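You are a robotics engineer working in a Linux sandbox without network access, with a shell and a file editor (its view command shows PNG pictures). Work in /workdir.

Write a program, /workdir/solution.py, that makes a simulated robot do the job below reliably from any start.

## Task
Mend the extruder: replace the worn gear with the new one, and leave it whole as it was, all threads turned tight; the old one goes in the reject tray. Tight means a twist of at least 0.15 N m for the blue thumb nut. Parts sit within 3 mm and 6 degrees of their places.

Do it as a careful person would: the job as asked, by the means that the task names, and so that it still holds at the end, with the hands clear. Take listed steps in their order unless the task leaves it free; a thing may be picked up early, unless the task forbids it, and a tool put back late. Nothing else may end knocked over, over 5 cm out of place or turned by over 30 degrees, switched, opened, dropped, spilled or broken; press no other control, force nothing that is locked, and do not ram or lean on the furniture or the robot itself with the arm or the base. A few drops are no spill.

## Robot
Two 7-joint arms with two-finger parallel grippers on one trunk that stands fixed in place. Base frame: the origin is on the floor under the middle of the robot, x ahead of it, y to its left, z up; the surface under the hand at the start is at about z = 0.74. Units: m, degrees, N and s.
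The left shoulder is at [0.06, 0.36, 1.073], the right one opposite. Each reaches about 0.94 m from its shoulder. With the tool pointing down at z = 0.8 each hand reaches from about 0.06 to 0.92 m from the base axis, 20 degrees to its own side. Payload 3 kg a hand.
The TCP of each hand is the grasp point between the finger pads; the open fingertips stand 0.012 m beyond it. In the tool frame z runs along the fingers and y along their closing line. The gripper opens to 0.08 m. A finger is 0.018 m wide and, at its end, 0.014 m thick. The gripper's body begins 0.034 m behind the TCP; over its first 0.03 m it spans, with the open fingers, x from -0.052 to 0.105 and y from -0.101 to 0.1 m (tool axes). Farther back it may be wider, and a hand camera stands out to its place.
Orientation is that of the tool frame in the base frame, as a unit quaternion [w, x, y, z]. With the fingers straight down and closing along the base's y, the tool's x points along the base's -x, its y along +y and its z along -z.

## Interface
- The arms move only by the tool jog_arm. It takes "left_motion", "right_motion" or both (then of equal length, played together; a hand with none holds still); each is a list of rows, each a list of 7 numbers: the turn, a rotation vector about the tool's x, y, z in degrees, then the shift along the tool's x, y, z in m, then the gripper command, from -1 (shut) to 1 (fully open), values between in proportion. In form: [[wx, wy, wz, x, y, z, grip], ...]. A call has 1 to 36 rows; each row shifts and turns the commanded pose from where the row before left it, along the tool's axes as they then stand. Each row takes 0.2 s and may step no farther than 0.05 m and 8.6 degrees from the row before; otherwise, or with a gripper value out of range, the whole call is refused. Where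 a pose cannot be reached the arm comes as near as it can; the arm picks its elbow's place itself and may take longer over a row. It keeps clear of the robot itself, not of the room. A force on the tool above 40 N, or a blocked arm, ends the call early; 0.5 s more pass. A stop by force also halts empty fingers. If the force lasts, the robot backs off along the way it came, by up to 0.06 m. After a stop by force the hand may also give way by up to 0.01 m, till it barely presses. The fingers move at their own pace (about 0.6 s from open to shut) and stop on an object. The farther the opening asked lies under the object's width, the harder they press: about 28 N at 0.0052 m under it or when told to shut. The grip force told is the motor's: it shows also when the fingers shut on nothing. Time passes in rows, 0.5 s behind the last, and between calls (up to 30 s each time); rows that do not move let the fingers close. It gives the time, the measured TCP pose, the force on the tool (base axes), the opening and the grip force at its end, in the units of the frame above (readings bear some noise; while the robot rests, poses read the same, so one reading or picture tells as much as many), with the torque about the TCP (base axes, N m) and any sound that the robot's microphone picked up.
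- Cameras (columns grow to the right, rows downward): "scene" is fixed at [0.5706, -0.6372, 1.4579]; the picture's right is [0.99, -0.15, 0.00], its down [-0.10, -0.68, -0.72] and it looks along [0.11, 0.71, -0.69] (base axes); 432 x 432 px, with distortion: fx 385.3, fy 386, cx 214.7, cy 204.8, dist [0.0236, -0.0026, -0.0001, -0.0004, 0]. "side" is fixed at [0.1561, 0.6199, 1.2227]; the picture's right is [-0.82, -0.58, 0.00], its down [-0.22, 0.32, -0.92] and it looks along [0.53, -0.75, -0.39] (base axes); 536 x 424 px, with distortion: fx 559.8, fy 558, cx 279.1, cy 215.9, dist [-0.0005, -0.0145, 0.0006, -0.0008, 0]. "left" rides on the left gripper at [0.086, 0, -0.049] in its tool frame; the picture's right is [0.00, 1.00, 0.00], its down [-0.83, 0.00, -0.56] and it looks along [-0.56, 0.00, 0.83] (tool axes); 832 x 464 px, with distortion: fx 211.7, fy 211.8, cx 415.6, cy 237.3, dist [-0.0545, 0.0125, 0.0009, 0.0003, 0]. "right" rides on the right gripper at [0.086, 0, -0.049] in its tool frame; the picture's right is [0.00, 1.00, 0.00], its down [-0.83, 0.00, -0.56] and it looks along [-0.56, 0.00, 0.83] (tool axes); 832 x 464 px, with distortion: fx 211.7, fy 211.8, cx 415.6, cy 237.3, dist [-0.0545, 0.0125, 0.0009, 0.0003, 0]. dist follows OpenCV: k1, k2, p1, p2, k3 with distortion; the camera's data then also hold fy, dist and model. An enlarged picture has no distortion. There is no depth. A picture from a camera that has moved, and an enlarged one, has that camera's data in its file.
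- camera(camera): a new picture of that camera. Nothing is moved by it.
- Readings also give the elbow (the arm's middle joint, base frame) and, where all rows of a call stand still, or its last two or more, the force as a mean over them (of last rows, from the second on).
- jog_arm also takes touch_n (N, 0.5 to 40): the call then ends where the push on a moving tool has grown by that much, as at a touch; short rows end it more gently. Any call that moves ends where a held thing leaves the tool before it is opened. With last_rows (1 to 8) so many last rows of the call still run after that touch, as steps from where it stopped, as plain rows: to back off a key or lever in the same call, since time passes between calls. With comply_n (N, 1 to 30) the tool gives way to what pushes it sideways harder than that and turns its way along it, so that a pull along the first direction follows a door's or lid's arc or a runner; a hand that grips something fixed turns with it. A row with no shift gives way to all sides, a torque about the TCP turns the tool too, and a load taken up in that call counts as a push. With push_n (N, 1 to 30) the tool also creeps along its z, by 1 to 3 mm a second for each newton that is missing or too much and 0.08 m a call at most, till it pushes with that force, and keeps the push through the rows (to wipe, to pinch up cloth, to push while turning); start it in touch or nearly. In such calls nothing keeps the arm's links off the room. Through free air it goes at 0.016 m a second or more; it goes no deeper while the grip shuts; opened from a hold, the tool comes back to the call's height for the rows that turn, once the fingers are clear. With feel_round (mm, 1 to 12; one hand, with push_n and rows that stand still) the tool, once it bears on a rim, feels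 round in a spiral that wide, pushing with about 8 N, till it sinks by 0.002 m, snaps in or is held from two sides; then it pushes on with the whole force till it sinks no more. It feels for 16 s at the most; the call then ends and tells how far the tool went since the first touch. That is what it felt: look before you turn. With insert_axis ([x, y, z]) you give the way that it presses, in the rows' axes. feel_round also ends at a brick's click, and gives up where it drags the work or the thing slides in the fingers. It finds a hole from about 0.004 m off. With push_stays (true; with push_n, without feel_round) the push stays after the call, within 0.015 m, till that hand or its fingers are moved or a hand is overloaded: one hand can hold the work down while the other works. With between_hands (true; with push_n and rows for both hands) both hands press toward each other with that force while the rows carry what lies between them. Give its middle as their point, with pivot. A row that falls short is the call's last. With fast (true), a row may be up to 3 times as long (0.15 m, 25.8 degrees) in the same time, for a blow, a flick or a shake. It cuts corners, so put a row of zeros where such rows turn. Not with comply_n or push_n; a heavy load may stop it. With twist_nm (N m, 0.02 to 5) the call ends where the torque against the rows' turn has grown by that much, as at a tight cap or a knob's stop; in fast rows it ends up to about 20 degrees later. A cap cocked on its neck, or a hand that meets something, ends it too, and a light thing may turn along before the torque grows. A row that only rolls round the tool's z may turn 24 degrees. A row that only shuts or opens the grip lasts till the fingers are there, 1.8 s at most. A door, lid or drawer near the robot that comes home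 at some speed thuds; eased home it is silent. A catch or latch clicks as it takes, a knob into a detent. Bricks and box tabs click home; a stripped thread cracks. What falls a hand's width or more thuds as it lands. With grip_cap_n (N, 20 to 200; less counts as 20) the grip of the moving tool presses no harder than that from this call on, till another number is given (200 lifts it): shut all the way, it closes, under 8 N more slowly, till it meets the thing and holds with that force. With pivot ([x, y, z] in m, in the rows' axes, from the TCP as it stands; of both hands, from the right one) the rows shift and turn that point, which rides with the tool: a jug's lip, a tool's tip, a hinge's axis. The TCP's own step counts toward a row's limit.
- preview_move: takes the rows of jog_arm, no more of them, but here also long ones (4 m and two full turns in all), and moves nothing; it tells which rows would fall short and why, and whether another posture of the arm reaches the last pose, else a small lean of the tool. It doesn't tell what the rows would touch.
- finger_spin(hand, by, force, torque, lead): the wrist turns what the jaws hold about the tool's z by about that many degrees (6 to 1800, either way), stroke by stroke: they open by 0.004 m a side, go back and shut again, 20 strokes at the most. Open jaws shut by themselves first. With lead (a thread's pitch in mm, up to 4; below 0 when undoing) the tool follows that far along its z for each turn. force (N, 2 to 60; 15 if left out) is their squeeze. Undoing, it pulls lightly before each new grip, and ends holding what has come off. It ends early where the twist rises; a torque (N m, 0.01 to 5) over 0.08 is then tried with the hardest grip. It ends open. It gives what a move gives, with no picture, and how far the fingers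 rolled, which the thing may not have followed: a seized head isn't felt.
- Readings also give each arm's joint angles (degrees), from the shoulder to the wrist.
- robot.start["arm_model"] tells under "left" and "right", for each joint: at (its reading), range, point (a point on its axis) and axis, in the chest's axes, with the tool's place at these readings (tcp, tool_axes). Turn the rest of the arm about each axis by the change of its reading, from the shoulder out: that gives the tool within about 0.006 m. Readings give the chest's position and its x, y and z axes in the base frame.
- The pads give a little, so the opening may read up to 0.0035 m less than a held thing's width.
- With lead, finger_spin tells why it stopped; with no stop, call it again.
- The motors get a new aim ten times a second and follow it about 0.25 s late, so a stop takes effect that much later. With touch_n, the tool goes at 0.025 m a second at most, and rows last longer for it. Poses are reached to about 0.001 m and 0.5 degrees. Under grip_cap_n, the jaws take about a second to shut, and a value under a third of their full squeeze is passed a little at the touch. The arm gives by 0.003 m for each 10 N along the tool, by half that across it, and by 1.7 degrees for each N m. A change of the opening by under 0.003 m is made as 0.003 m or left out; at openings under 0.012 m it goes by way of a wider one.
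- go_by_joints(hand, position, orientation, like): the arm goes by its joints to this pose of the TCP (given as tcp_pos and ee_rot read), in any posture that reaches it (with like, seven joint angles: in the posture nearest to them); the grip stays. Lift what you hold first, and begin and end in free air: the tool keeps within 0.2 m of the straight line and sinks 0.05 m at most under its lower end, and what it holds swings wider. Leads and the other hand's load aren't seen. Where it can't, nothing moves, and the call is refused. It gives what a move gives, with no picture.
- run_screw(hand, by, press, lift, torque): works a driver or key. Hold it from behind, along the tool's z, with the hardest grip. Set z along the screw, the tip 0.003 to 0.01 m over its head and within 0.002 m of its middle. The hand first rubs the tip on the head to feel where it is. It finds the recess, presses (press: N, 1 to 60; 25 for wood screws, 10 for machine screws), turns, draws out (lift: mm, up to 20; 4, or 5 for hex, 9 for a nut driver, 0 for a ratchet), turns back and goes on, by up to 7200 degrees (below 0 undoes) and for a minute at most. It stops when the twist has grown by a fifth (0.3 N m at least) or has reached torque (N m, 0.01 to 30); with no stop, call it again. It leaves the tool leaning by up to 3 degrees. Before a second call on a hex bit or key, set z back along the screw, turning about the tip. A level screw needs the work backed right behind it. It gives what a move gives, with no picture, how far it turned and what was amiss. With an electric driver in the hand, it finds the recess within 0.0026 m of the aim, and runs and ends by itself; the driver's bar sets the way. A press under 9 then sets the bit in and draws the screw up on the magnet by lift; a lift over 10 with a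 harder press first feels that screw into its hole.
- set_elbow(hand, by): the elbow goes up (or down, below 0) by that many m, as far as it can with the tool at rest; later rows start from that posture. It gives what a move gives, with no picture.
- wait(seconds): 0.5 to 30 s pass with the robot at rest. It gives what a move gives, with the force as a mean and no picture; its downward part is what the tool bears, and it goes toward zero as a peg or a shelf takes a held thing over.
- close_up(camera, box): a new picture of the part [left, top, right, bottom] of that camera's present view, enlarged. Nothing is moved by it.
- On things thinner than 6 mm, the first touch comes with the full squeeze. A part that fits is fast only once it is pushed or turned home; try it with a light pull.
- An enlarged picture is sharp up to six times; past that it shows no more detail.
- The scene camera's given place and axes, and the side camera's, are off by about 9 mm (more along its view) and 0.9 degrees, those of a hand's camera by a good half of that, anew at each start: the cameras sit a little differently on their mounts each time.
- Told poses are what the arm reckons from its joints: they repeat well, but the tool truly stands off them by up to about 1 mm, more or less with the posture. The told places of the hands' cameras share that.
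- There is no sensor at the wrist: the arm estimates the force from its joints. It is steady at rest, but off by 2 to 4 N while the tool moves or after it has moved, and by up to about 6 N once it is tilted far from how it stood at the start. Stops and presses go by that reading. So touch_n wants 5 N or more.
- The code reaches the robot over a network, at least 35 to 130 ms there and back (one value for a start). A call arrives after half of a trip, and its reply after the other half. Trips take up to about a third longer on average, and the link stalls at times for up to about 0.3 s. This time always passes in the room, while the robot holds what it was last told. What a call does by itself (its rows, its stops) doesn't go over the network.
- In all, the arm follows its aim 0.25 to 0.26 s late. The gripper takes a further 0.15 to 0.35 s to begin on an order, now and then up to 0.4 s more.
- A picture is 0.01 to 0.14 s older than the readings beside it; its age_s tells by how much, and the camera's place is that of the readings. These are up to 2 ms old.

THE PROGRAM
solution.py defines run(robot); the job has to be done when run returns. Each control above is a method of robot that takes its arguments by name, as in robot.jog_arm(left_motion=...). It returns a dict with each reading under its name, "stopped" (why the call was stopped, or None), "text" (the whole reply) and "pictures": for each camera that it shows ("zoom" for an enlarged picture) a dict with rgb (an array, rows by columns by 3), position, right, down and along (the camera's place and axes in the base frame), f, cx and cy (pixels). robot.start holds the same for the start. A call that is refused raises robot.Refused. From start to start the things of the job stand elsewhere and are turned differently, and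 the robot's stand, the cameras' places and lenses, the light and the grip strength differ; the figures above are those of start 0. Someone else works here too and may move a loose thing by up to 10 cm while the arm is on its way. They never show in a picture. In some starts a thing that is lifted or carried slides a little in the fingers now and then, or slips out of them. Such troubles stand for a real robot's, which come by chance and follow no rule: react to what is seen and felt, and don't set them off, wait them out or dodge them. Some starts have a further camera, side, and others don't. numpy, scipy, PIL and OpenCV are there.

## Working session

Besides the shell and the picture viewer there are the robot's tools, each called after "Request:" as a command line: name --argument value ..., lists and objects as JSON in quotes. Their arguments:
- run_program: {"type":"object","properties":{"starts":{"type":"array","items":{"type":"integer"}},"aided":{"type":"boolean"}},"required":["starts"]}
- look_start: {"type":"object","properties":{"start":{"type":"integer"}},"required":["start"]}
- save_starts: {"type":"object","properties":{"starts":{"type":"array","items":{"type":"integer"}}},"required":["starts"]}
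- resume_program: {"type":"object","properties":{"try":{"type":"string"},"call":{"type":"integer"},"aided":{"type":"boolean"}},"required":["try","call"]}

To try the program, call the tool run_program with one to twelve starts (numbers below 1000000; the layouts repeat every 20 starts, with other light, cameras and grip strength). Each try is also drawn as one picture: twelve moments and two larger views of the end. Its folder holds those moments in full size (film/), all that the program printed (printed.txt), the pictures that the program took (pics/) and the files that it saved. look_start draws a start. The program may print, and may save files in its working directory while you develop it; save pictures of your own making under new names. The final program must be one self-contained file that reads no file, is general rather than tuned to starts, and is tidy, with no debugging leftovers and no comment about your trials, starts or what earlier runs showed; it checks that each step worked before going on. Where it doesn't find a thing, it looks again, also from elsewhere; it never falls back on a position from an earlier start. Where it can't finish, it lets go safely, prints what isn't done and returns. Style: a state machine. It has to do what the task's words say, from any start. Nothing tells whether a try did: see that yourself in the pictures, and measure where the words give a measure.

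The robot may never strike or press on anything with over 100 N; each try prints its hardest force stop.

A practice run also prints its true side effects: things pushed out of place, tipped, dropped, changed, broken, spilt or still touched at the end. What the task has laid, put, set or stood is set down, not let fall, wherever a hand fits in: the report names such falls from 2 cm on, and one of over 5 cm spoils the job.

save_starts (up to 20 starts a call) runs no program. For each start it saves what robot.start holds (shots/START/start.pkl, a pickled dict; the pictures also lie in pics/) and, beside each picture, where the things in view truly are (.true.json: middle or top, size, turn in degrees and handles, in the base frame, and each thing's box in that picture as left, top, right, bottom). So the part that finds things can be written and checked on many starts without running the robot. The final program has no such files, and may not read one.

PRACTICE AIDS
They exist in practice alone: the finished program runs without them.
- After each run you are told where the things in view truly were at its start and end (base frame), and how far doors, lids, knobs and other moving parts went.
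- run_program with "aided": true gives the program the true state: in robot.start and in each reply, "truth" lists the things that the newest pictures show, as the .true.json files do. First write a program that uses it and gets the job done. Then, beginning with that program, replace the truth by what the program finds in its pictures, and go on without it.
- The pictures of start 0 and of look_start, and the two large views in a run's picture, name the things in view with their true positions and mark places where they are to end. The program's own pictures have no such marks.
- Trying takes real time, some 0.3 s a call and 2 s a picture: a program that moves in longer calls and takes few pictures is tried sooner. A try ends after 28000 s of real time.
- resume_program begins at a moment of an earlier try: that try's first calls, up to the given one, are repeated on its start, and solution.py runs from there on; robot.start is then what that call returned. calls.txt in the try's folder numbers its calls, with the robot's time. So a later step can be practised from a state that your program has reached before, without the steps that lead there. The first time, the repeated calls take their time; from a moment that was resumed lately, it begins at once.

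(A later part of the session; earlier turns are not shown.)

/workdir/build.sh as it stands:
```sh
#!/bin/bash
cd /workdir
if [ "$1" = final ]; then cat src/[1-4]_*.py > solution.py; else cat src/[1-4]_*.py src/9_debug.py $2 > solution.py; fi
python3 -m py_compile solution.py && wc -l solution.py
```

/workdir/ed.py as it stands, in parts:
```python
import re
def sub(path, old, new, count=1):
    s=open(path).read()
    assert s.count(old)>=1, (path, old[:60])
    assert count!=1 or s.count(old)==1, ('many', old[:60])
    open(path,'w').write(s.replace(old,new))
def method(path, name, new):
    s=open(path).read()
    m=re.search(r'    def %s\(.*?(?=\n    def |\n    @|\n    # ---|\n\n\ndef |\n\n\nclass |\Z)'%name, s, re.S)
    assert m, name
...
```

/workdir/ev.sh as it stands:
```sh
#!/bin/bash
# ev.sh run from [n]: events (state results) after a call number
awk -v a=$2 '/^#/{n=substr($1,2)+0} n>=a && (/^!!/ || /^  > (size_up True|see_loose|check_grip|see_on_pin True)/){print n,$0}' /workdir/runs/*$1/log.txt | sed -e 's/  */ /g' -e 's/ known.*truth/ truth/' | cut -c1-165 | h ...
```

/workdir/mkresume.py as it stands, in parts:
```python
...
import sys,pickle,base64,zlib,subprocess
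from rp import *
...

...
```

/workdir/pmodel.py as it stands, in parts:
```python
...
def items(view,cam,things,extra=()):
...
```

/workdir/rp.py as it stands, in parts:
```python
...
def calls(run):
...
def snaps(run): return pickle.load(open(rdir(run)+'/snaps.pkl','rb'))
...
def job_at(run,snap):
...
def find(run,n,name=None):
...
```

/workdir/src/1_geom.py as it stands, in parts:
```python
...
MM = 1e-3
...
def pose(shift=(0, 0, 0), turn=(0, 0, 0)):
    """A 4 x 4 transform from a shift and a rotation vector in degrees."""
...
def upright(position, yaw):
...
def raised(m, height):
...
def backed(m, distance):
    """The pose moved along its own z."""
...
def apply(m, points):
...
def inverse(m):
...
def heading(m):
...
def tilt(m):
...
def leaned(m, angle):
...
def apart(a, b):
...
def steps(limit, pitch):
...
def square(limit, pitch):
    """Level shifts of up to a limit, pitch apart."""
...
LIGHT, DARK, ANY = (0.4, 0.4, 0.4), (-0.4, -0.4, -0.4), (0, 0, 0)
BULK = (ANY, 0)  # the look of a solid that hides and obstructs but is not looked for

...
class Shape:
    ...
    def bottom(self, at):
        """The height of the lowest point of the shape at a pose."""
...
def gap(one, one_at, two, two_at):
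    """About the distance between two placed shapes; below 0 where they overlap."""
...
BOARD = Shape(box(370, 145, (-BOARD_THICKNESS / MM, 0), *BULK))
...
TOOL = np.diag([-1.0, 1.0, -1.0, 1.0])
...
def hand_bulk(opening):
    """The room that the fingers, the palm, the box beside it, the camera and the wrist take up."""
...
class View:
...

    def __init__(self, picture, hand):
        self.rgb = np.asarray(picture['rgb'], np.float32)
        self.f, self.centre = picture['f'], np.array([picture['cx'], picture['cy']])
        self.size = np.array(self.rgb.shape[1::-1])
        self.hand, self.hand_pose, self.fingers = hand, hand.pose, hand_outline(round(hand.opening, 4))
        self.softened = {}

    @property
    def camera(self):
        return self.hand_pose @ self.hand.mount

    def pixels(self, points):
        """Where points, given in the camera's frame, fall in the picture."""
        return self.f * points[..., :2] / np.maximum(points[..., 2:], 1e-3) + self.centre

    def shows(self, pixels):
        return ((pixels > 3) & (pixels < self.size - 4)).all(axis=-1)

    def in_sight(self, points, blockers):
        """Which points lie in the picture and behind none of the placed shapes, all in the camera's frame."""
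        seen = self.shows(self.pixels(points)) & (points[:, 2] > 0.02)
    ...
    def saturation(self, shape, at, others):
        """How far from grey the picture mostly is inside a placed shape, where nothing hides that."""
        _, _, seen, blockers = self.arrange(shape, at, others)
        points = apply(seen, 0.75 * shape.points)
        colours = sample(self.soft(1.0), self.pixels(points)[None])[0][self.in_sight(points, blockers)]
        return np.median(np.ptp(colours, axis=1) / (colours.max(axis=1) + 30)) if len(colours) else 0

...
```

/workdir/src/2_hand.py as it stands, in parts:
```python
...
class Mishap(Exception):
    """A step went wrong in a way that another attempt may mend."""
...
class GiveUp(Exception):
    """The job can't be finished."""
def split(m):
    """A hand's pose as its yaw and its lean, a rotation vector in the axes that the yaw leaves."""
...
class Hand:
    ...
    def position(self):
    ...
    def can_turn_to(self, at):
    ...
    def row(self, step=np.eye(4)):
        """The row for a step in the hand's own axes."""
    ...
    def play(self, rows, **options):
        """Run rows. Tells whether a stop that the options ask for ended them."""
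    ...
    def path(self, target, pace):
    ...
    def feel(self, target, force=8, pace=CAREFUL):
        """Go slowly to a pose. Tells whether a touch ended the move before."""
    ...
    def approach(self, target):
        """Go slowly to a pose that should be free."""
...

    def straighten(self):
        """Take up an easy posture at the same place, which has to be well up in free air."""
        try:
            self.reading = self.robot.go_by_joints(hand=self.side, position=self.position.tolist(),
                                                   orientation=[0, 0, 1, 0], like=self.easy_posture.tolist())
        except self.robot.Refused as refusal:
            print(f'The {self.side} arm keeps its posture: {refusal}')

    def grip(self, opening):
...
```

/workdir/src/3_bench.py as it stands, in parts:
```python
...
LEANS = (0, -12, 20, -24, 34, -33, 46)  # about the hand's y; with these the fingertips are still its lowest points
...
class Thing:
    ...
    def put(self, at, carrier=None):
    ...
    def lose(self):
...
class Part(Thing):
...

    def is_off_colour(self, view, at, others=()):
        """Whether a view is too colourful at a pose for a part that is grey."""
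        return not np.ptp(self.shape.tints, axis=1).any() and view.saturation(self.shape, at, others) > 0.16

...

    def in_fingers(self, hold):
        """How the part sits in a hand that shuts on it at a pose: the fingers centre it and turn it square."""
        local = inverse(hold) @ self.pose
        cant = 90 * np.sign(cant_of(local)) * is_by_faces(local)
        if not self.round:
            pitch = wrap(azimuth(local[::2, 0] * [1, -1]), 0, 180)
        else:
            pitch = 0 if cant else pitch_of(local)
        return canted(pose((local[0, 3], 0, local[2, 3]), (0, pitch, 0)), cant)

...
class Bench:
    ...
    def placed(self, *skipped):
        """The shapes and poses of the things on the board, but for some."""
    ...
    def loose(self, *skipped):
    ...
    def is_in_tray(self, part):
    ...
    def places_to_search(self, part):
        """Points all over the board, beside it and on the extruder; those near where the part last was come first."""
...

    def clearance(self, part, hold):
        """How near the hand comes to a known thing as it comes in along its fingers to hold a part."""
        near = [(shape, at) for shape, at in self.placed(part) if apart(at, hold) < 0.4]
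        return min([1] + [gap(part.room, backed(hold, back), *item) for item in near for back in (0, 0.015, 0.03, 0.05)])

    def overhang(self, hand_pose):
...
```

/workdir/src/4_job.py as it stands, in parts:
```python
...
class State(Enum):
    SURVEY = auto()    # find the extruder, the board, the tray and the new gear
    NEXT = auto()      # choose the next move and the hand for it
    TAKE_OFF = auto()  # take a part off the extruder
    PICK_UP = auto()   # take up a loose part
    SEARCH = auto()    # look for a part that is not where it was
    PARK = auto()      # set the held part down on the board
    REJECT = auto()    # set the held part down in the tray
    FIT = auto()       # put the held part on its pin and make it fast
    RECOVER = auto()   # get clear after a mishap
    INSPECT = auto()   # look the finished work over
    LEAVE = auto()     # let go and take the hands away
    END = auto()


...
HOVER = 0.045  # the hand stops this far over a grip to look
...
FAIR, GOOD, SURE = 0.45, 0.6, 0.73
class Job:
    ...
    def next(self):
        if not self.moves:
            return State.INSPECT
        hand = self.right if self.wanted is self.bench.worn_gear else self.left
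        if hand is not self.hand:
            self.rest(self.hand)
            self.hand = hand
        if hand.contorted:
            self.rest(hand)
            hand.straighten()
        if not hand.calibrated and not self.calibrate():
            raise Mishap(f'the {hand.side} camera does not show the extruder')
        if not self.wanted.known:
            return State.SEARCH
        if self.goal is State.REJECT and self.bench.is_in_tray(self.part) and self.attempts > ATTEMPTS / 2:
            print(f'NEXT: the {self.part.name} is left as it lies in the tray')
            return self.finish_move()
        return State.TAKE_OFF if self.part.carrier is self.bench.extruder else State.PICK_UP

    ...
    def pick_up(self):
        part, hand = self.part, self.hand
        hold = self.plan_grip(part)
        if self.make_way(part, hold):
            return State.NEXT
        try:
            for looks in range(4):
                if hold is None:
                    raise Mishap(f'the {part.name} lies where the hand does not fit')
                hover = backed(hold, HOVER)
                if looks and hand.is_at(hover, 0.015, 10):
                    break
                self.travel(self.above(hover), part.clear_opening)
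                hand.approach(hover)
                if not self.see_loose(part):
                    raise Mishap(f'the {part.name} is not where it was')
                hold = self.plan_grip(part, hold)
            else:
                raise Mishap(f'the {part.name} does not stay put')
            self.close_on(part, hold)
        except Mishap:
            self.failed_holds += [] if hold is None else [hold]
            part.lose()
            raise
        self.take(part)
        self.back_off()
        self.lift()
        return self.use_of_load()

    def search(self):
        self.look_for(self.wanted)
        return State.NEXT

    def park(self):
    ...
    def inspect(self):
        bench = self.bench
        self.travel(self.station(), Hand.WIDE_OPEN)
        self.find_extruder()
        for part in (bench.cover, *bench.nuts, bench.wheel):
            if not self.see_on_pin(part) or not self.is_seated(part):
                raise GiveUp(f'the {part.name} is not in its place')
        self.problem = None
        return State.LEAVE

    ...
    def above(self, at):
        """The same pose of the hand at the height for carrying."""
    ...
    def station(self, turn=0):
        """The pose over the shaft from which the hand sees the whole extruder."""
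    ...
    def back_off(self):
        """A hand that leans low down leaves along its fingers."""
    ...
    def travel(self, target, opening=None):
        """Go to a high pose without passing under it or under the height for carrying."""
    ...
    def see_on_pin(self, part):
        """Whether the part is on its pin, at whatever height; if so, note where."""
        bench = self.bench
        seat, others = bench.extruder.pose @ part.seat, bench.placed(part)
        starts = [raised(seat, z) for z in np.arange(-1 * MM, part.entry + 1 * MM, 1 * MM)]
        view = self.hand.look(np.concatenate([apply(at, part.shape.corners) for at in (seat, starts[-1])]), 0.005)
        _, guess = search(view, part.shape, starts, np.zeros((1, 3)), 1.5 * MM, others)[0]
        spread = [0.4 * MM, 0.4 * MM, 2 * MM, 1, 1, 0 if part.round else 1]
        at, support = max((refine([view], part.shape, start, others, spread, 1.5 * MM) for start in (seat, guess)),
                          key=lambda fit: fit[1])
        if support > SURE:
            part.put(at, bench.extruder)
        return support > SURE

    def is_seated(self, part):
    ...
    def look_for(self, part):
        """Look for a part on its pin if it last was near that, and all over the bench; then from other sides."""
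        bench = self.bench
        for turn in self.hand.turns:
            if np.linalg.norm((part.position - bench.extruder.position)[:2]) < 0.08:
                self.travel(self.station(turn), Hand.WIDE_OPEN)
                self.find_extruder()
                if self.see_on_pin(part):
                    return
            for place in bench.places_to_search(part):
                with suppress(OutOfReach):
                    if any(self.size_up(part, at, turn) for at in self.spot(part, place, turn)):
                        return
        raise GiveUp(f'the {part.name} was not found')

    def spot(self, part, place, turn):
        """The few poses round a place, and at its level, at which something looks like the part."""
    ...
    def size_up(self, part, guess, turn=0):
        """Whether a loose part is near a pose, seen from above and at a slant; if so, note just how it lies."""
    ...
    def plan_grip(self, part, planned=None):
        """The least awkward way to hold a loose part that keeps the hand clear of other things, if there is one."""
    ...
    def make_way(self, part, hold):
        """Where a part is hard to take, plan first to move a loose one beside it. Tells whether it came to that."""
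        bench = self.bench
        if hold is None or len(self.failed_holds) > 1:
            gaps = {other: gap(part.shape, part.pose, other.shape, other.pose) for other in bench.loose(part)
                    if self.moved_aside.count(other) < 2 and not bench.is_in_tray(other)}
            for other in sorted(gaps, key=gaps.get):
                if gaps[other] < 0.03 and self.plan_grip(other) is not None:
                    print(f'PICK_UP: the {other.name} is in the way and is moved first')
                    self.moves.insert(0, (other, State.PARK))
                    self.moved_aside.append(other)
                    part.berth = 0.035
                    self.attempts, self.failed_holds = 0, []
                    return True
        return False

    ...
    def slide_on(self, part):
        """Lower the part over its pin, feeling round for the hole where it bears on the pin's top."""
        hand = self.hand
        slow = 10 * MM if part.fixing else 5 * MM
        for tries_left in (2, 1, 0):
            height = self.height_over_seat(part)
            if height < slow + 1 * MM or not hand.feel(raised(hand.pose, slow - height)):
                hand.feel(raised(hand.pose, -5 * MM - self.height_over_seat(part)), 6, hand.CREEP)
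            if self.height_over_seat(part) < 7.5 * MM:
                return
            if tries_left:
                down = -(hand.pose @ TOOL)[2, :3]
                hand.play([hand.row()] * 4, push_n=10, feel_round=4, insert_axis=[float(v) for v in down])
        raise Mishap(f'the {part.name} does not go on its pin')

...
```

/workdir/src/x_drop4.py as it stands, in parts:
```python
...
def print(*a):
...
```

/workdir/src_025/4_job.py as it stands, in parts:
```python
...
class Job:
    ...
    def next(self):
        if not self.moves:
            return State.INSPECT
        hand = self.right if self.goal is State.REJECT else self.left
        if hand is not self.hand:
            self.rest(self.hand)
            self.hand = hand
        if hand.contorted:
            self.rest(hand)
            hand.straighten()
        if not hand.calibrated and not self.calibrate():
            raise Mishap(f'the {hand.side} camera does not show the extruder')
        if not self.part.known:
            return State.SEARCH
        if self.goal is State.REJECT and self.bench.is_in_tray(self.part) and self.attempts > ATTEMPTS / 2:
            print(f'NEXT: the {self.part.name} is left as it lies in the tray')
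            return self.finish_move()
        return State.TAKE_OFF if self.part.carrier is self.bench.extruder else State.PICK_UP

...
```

```bash
cd /workdir && cat > e2.py <<'EOF'
from ed import *
# colour
sub(G,'''        """How far from grey the picture mostly is inside a placed shape, where nothing hides that."""''',
      '''        """How far from the grey of steel the picture mostly is inside a placed shape, where nothing hides that."""''')
sub(G,"[0][self.in_sight(points, blockers)]\n","[0][self.in_sight(points, blockers)] / STEEL\n")
sub(G,"""BULK = (ANY, 0)""","""STEEL = (1.02, 1, 0.96)  # its R, G and B, in proportion
BULK = (ANY, 0)""")
sub(B,"def is_off_colour(self, view, at, others=()):","def is_off_colour(self, view, at, others=(), limit=0.16):")
sub(B,"view.saturation(self.shape, at, others) > 0.16","view.saturation(self.shape, at, others) > limit")
sub(J,"""        if support > SURE:
            part.put(at, bench.extruder)
        return support > SURE
""","""        found = support > SURE and not part.is_off_colour(view, at, others, 0.3)
        if found:
            part.put(at, bench.extruder)
        return found
""")
# lost neighbours
sub(J,"""
    @property
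    def wanted(self):
        \"\"\"The part of the next move, unless another one has gone astray: that might lie in the way.\"\"\"
        return next((part for part in [self.part] + self.bench.parts if not part.known), self.part)
""","")
sub(J,"hand = self.right if self.wanted is self.bench.worn_gear else self.left","hand = self.right if self.goal is State.REJECT else self.left")
sub(J,"if not self.wanted.known:","if not self.part.known:")
sub(J,"""        self.look_for(self.wanted)
        return State.NEXT
""","""        bench = self.bench
        self.look_for(self.part)
        for stray in bench.parts:
            if not stray.known:  # it might lie in the way
                self.look_round(stray, np.append(self.part.position[:2], bench.level))
        return State.NEXT
""")
sub(J,"""            for place in bench.places_to_search(part):
                with suppress(OutOfReach):
                    if any(self.size_up(part, at, turn) for at in self.spot(part, place, turn)):
                        return
        raise GiveUp(f'the {part.name} was not found')
""","""            if any(self.look_round(part, place, turn) for place in bench.places_to_search(part)):
                return
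        raise GiveUp(f'the {part.name} was not found')

    def look_round(self, part, place, turn=0):
        with suppress(OutOfReach):
            return any(self.size_up(part, at, turn) for at in self.spot(part, place, turn))
        return False
""")
# dragging
sub(J,"""    SEARCH = auto()    # look""","""    DRAG = auto()      # draw a part that can't be gripped to a freer place
    SEARCH = auto()    # look""")
sub(J,"""        if self.make_way(part, hold):
            return State.NEXT
        try:
""","""        if hold is None or len(self.failed_holds) > 1:
            if self.make_way(part):
                return State.NEXT
            if (hold is None or len(self.failed_holds) > 2) and self.plan_drag(part):
                return State.DRAG
        try:
""")
method(J,'make_way','''    def make_way(self, part):
        """Plan first to move a loose part that lies beside this one. Tells whether there is one."""
        bench = self.bench
        gaps = {other: gap(part.shape, part.pose, other.shape, other.pose) for other in bench.loose(part)
                if self.moved_aside.count(other) < 2 and not bench.is_in_tray(other)}
        for other in sorted(gaps, key=gaps.get):
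            if gaps[other] < 0.03 and self.plan_grip(other) is not None:
                print(f'PICK_UP: the {other.name} is in the way and is moved first')
                self.moves.insert(0, (other, State.PARK))
                self.moved_aside.append(other)
                part.berth = 0.035
                self.attempts, self.failed_holds = 0, []
                return True
        return False

    def plan_drag(self, part):
        """The pose of the shut hand on a part's top and the shift that takes the part clear, if there are such."""
        bench, usual = self.bench, heading(self.station())
        shifts = bench.ways_out(part)
        touches = [(abs(turn) + 20 * abs(lean) + 5 * abs(along), part.touch_pose(along * MM, usual + turn, lean))
                   for turn, lean, along in product(steps(180, 30), LEANS, [0] if part.round else [0, -35, 35])]
        for _, touch in sorted(touches, key=lambda option: option[0]) if shifts else []:
            if self.hand.can_turn_to(touch) and bench.clearance(part, touch, hand_bulk(0)) > 3 * MM:
                for shift in shifts:
                    if all(bench.clearance(part, pose(share * shift) @ touch, hand_bulk(0)) > 3 * MM
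                           for share in (0.3, 0.6, 1)):
                        return touch, shift
        return None
''')
sub(J,"""    def search(self):
""","""    def drag(self):
        part, hand = self.part, self.hand
        touch, shift = self.plan_drag(part)
        print(f'DRAG: the {part.name} is drawn to where the hand has room')
        self.attempts, self.failed_holds = self.attempts + 1, []
        part.lose()
        self.travel(self.above(backed(touch, HOVER)))
        hand.grip(0)
        hand.approach(backed(touch, HOVER))
        if not hand.feel(backed(touch, -3 * MM), 5, hand.CREEP):
            raise Mishap(f'the {part.name} is not where it was')
        hand.press(hand.path(pose(shift) @ hand.pose, hand.CAREFUL), 8)
        part.local = pose(shift) @ part.local
        self.back_off()
        return State.SEARCH

    def search(self):
""")
sub(J,"""                down = -(hand.pose @ TOOL)[2, :3]
                hand.play([hand.row()] * 4, push_n=10, feel_round=4, insert_axis=[float(v) for v in down])
""","""                hand.press([hand.row()] * 4, 10, feel_round=4)
""")
sub(H,"""    def straighten(self):
""","""    def press(self, rows, force, **options):
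        \"\"\"Run rows while the hand keeps pressing down.\"\"\"
        down = -(self.pose @ TOOL)[2, :3]
        self.play(rows, push_n=force, insert_axis=[float(v) for v in down], **options)

    def straighten(self):
""")
sub(B,"""    def in_fingers(self, hold):
""","""    def touch_pose(self, along, yaw, lean):
        \"\"\"The pose of the shut hand with its fingertips on the part, or just in it.\"\"\"
        point = apply(self.pose, (along, 0, 0))
        touch = leaned(upright(point, yaw), lean)
        return raised(touch, point[2] + self.height / 2 - 2 * MM - hand_bulk(0).bottom(touch))

    def in_fingers(self, hold):
""")
sub(B,"""    def clearance(self, part, hold):
        \"\"\"How near the hand comes to a known thing as it comes in along its fingers to hold a part.\"\"\"
        near = [(shape, at) for shape, at in self.placed(part) if apart(at, hold) < 0.4]
        return min([1] + [gap(part.room, backed(hold, back), *item) for item in near for back in (0, 0.015, 0.03, 0.05)])
""","""    def clearance(self, part, hold, room=None):
        \"\"\"How near the hand comes to a known thing as it comes in along its fingers to a part.\"\"\"
        near = [(shape, at) for shape, at in self.placed(part) if apart(at, hold) < 0.4]
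        return min([1] + [gap(room or part.room, backed(hold, back), *item)
                          for item in near for back in (0, 0.015, 0.03, 0.05)])

    def ways_out(self, part):
        \"\"\"The few free level shifts that take a part that lies low down farthest from the extruder, on the board.\"\"\"
        def gain(shift):
            return np.linalg.norm(part.position + shift - self.extruder.position) - distance

        def is_free(shift):
            corners = apply(inverse(self.board.pose), part.corners() + shift)
            return (abs(corners[:, :2]) < BOARD.corners[:, :2].max(axis=0)).all() and all(
                gap(part.shape, pose(share * shift + [0, 0, 2 * MM]) @ part.pose, *other) > 5 * MM * (share == 1)
                for share in (0.2, 0.4, 0.6, 0.8, 1) for other in self.placed(part))

        distance = apart(part.pose, self.extruder.pose)
        if part.shape.bottom(part.pose) > self.level + 0.012:
            return []
        shifts = [shift for shift in square(0.075, 0.015) if np.linalg.norm(shift) < 0.08 and gain(shift) > 0.015]
        return sorted(filter(is_free, shifts), key=gain, reverse=True)[:6]
""")
EOF
python3 e2.py && cat > w6.py <<'EOF'
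# plan_drag on recorded states
from rp import *
import sys
for a in sys.argv[1:]:
    run,n=a.split(':'); s=find(run,int(n),'pick_up')
    j,_=job_at(run,s); p=j.part; E=j.bench.extruder.position; j.failed_holds=[]
    t=time.time(); r=j.plan_drag(p); tag=f'{run}:{s[0]} {p.name} {np.round((p.position-E)*1e3)} tilt {tilt(p.pose):.0f}:'
    if r is None: print(tag,None,len(j.bench.ways_out(p)),'%.1fs'%(time.time()-t)); continue
    h,sh=r; y,l=split(h); print(tag,np.round((h[:3,3]-p.position)*1e3,1),round(y),np.round(l),'shift',sh*1e3,'%.1fs'%(time.time()-t))
EOF
python3 w6.py 026_start3:999 026_start4:999 026_start9:999 026_start2:999 025_start0:761 025_start0:221 025_start2:230 025_start11:673 025_start14:282 025_start0:297 025_start2:604 025_start15:999 025_start14:777 021_start13:228 020_start5:177
```

```text
026_start3:259 cover [-79.  -1.   4.] tilt 0: [ 0.   0.  14.1] 0 [0. 0. 0.] shift [-30. -60.   0.] 1.2s
026_start4:255 cover [-67.  11.   4.] tilt 0: [ 0.   0.  14.1] 1 [0. 0. 0.] shift [-60.  45.   0.] 0.9s
026_start9:258 cover [-74.  18.   4.] tilt 0: [ 0.   0.  14.1] -1 [0. 0. 0.] shift [-45.  60.   0.] 0.8s
026_start2:544 cover [-64.  -7.   4.] tilt 0: [ -1.5 -35.   14.1] -1 [ 0.  0. -0.] shift [-45. -60.   0.] 1.3s
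025_start0:760 cover [-41.   1.  13.] tilt 0: [ 0.   0.  16.7] 0 [ -0. -24.   0.] shift [-75.  15.   0.] 3.4s
025_start0:218 cover [-56. -36.  10.] tilt 16: [ 0.   0.  14.1] 30 [0. 0. 0.] shift [-60. -45.   0.] 0.9s
025_start2:227 cover [-55.  56.  11.] tilt 22: [ 0.   0.  14.1] -59 [0. 0. 0.] shift [-45. -15.   0.] 0.5s
025_start11:670 cover [-51. -21.  11.] tilt 24: [ -0.3 -35.   14. ] 60 [0. 0. 0.] shift [-60. -45.   0.] 2.0s
025_start14:279 cover [-94. 119.  13.] tilt 35: None 0 0.1s
025_start0:294 bearing [ 3. 77.  8.] tilt 33: [ 0.   0.  16.6] 90 [-0. 34.  0.] shift [45. 60.  0.] 2.7s
025_start2:603 bearing [-49.  37.  11.] tilt 44: [ 0.   0.  16.2] 1 [ -0. -24.  -0.] shift [-60.  45.   0.] 1.9s
025_start15:686 thumb nut [17. 40. 16.] tilt 0: None 6 4.2s
025_start14:774 new gear [ -9. 189.   9.] tilt 90: [ 0.   0.  18.1] -90 [0. 0. 0.] shift [-15.  75.   0.] 0.7s
021_start13:228 bearing [-22.  46.  19.] tilt 90: None 6 4.2s
020_start5:177 cover [-50. 163.  11.] tilt 23: [ 0.   0.  14.1] -150 [0. 0. 0.] shift [-15.  75.   0.] 0.4s
```

```bash
cd /workdir && ./ev.sh 026_start3 150 6; cat > src/x_stop.py <<'EOF'
_fm = Job.finish_move
def _stop(self):
    cover = self.part is self.bench.cover
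    out = _fm(self)
    return State.END if cover else out
Job.finish_move = _stop
EOF
python3 -c "
from rp import *
print([s[:2] for s in snaps('026_start3') if s[1]=='pick_up'][:3])"
```

```text
159 !! STAGED cover -2 2 [([-80.0, -2.0, 4.0], 0)]
171 > size_up True cover err [0.2 0.1 0.3] yaw 93.5/-87.0 tilt 0.0/0 at [0.454, -0.001, 0.752]
171 !! pick_up Mishap the cover lies where the hand does not fit
182 > size_up True cover err [1.1 0.4 0.5] yaw 93.6/-87.0 tilt 0.0/0 at [0.454, -0.001, 0.752]
182 !! pick_up Mishap the cover lies where the hand does not fit
193 > size_up True cover err [ 0.5 -0. 0.6] yaw 93.6/-87.0 tilt 0.0/0 at [0.454, -0.001, 0.752]
[(171, 'pick_up'), (182, 'pick_up'), (193, 'pick_up')]
```

```bash
cd /workdir && python3 mkresume.py 026_start3 171 src/x_stop.py
```

```text
2027 solution.py
pick_up
```

Request:
resume_program --try "026_start3" --call 171 --aided true

```text
start 3: the program ran to its end; ended at 430 s after 32 calls; force stops 1, the hardest at 40 N; side effects: none; picture: runs/027_start3/film.png
truly, at the start (base frame, m): new gear middle [0.567, 0.199, 0.756], turned -53.0 degrees; extruder cover middle [0.535, 0.0, 0.83], turned -90.0 degrees; blue thumb nut middle [0.535, 0.046, 0.841], turned -90.0 degrees; blue thumb nut middle [0.535, -0.046, 0.841], turned -90.0 degrees; feed wheel middle [0.535, 0.0, 0.848], turned -90.0 degrees; worn gear middle [0.535, 0.0, 0.81], turned -90.0 degrees; scrap top [0.529, -0.136, 0.752], turned -169.0 degrees; reject tray middle [0.529, -0.136, 0.76], turned -169.0 degrees; extruder body middle [0.535, 0.0, 0.799], turned -90.0 degrees; extruder parts board middle [0.535, 0.0, 0.748], turned -90.0 degrees; extruder leaflet middle [0.882, -0.065, 0.873], turned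 -102.0 degrees
truly, at the end (base frame, m): new gear middle [0.567, 0.199, 0.756], turned -53.0 degrees; ball bearing middle [0.534, 0.001, 0.821], turned -91.0 degrees; extruder cover middle [0.529, 0.295, 0.752], turned -90.0 degrees; blue thumb nut middle [0.506, 0.163, 0.755], turned -119.0 degrees; blue thumb nut middle [0.453, 0.127, 0.755], turned -118.0 degrees; feed wheel middle [0.537, 0.129, 0.755], turned -90.0 degrees; worn gear middle [0.534, 0.001, 0.81], turned -91.0 degrees; scrap top [0.529, -0.136, 0.752], turned -169.0 degrees; extruder body middle [0.534, 0.001, 0.799], turned -91.0 degrees; extruder parts board middle [0.535, 0.0, 0.748], turned -90.0 degrees; reject tray middle [0.529, -0.136, 0.76], turned -169.0 degrees
DRAG: the cover is drawn to where the hand has room
```

```bash
cd /workdir && sed -i "s/^E=np.array.*/E=np.array(([t for c in L[:40] for t in c[2].get('truth',[]) if 'body' in t['name']])[0]['centre'])*[1,1,0]+[0,0,0.748]/" tl2.py && python3 tl2.py 027_start3 1 32 cover | cut -c1-150; grep -n "40 N" runs/027_start3/log.txt | cut -c1-330; python3 -c "
from rp import *
for c in calls('027_start3'):
    if 'push_n' in c[1]: print({k:v for k,v in c[1].items() if 'motion' not in k}, len(c[1]['left_motion'])); print(c[2]['text'][:900])"
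```

```text
1 drag/travel/go     [-80.7  -1.  139.2] y-1 c0 l0 op80.0 F[-0.  2.  1.]  [([-81.0, -1.0, 4.0], -87.0, 0)]
2 run_code/drag/grip [-80.6  -0.9 139.2] y-1 c0 l0 op0.0 F[-0.  2.  1.]  [([-81.0, -1.0, 4.0], -87.0, 0)]
3 drag/approach/feel [-80.5  -1.   64.1] y-0 c-0 l-0 op0.0 F[ 1. -0. -0.]  [([-81.0, -1.0, 4.0], -87.0, 0)]
4 run_code/drag/feel [-80.4  -1.3  20.1] y-0 c0 l-0 op0.0 F[1. 2. 0.] STOP [([-81.0, -1.0, 4.0], -87.0, 0)]
5 un_code/drag/press [-105.4  -49.9   20.3] y-1 c0 l-0 op6.6 F[0. 2. 2.] STOP [([-90.0, -24.0, 4.0], -86.0, 0)]
6 travel/rise/go     [-105.1  -50.2  138.9] y-1 c0 l-0 op0.0 F[-1. -0. -0.]  [([-90.0, -24.0, 4.0], -86.0, 0)]
7 ver_over/travel/go [-110.7  -80.2  210.9] y-90 c0 l-0 op80.0 F[-0.  1.  1.]  [([-90.0, -24.0, 4.0], -86.0, 0)]
9 ver_over/travel/go [-90.6 -82.7 155.9] y-90 c0 l0 op80.0 F[1. 2. 2.]  [([-90.0, -24.0, 4.0], -86.0, 0)]
11 ver_over/travel/go [-91.6  46.1 155.2] y-90 c-0 l-0 op80.0 F[ 1.  1. -0.]  [([-90.0, -24.0, 4.0], -86.0, 0)]
13 pick_up/travel/go  [-85.6 -86.8 140.7] y-86 c0 l20 op49.9 F[-1.  2.  3.]  [([-90.0, -24.0, 4.0], -86.0, 0)]
14 k_up/approach/feel [-85.  -88.3  59.4] y-86 c0 l20 op49.9 F[1. 1. 1.]  [([-90.0, -24.0, 4.0], -86.0, 0)]
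16 e_on/approach/feel [-86.9 -79.   35.2] y-87 c0 l20 op49.9 F[0. 1. 3.]  [([-90.0, -24.0, 4.0], -86.0, 0)]
17 close_on/reach/go  [-87.3 -78.1  35.6] y-86 c-0 l20 op49.9 F[0. 0. 3.]  [([-90.0, -24.0, 4.0], -86.0, 0)]
18 close_on/reach/go  [-85.9 -78.7  35.4] y-86 c0 l20 op49.9 F[0. 1. 3.]  [([-90.0, -24.0, 4.0], -86.0, 0)]
19 close_on/reach/go  [-86.8 -79.1  36.6] y-86 c0 l20 op49.9 F[0. 1. 3.]  [([-90.0, -24.0, 4.0], -86.0, 0)]
20 e_on/approach/feel [-87.4 -72.1  16.6] y-86 c-0 l20 op49.9 F[-2.  0.  4.]  [([-90.0, -24.0, 4.0], -86.0, 0)]
21 e_on/close_on/grip [-87.4 -72.2  16.7] y-86 c-0 l20 op35.5 F[-2.  0.  4.]  [([-90.0, -24.0, 4.0], -87.0, 0)]
22 k_up/back_off/feel [-86.4 -87.   58.6] y-86 c-0 l20 op35.5 F[-2.  2.  1.]  [([-90.0, -39.0, 46.0], -87.0, 0)]
23 pick_up/lift/feel  [-86.  -87.2 142.9] y-86 c-0 l20 op35.5 F[-2.  2.  1.]  [([-89.0, -39.0, 130.0], -87.0, 0)]
25 has_room/travel/go [-91.1 248.  144.3] y-90 c0 l20 op35.5 F[-1.  0.  1.]  [([-91.0, 297.0, 132.0], -90.0, 1)]
27 has_room/travel/go [ -4.7 248.1 143.1] y-89 c-0 l20 op35.5 F[-1.  1.  1.]  [([-5.0, 297.0, 131.0], -90.0, 0)]
28 down/approach/feel [ -4.5 247.9  35.5] y-90 c0 l20 op35.5 F[-0.  1.  1.]  [([-4.0, 296.0, 23.0], -90.0, 0)]
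29 park/set_down/feel [ -6.4 246.8  16.4] y-90 c-0 l20 op35.5 F[0. 1. 3.] STOP [([-6.0, 295.0, 4.0], -90.0, 0)]
30 t_down/let_go/grip [ -6.5 246.8  16.3] y-90 c-0 l20 op50.3 F[-0.  1.  3.]  [([-6.0, 295.0, 4.0], -90.0, 0)]
31 set_down/rise/go   [ -6.4 247.2  61.6] y-90 c-0 l20 op50.3 F[-1. -1.  0.]  [([-6.0, 295.0, 4.0], -90.0, 0)]
7:#5 348s _run_code/drag/press l [429.6, -49.9, 768.3] y-0.6 j7 43.8 F [0.0, 1.8, 1.8] Mz -0.01 op 0.0066 0.1  the force on the tool passed its limit at 40 N (the reading stops so far: 1, the hardest at 40 N
{'push_n': 8, 'insert_axis': [0.003999920001599968, -1.5999680006399873e-05, 0.9999920001599969]} 14
time_s: 347.5
left_tcp_pos: [0.4296, -0.0499, 0.7683]
left_ee_rot: [0.001, 0.005, 1.0, 0.001]
left_wrist_force: [0.0, 1.8, 1.8]
left_moment: [-0.23, 0.16, -0.01]
left_opening: 0.0066
left_finger_force: 0.1
left_joint angles: [52.7, 32.3, -4.2, 124.8, 5.2, 23.1, 43.8]
left_elbow: [0.209, 0.174, 1.2961]
right_tcp_pos: [0.4501, -0.4002, 1.0978]
right_ee_rot: [-0.001, 0.0, 1.0, 0.0]
right_wrist_force: [-0.3, 1.0, -0.8]
right_moment: [-0.08, -0.05, -0.09]
right_opening: 0.08
right_finger_force: 0.0
right_joint angles: [-0.7, -28.7, -4.7, 143.3, -2.5, 65.5, -3.7]
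right_elbow: [-0.02, -0.366, 1.3899]
left joints allow a turn about the tool's z of: [300.0, -110.0]
chest position: [-0.0, 0.0001, 1.073]
chest axes: [[1.0, 0.0, 0.0], [0.0, 1.0, -0.0001], [0.0, 0.0001, 1.0]]
stops so far: 1, the hardest at 40 N
stopped in row 13 (left hand): the force on the tool passed its limit at 40 N (the readin
```

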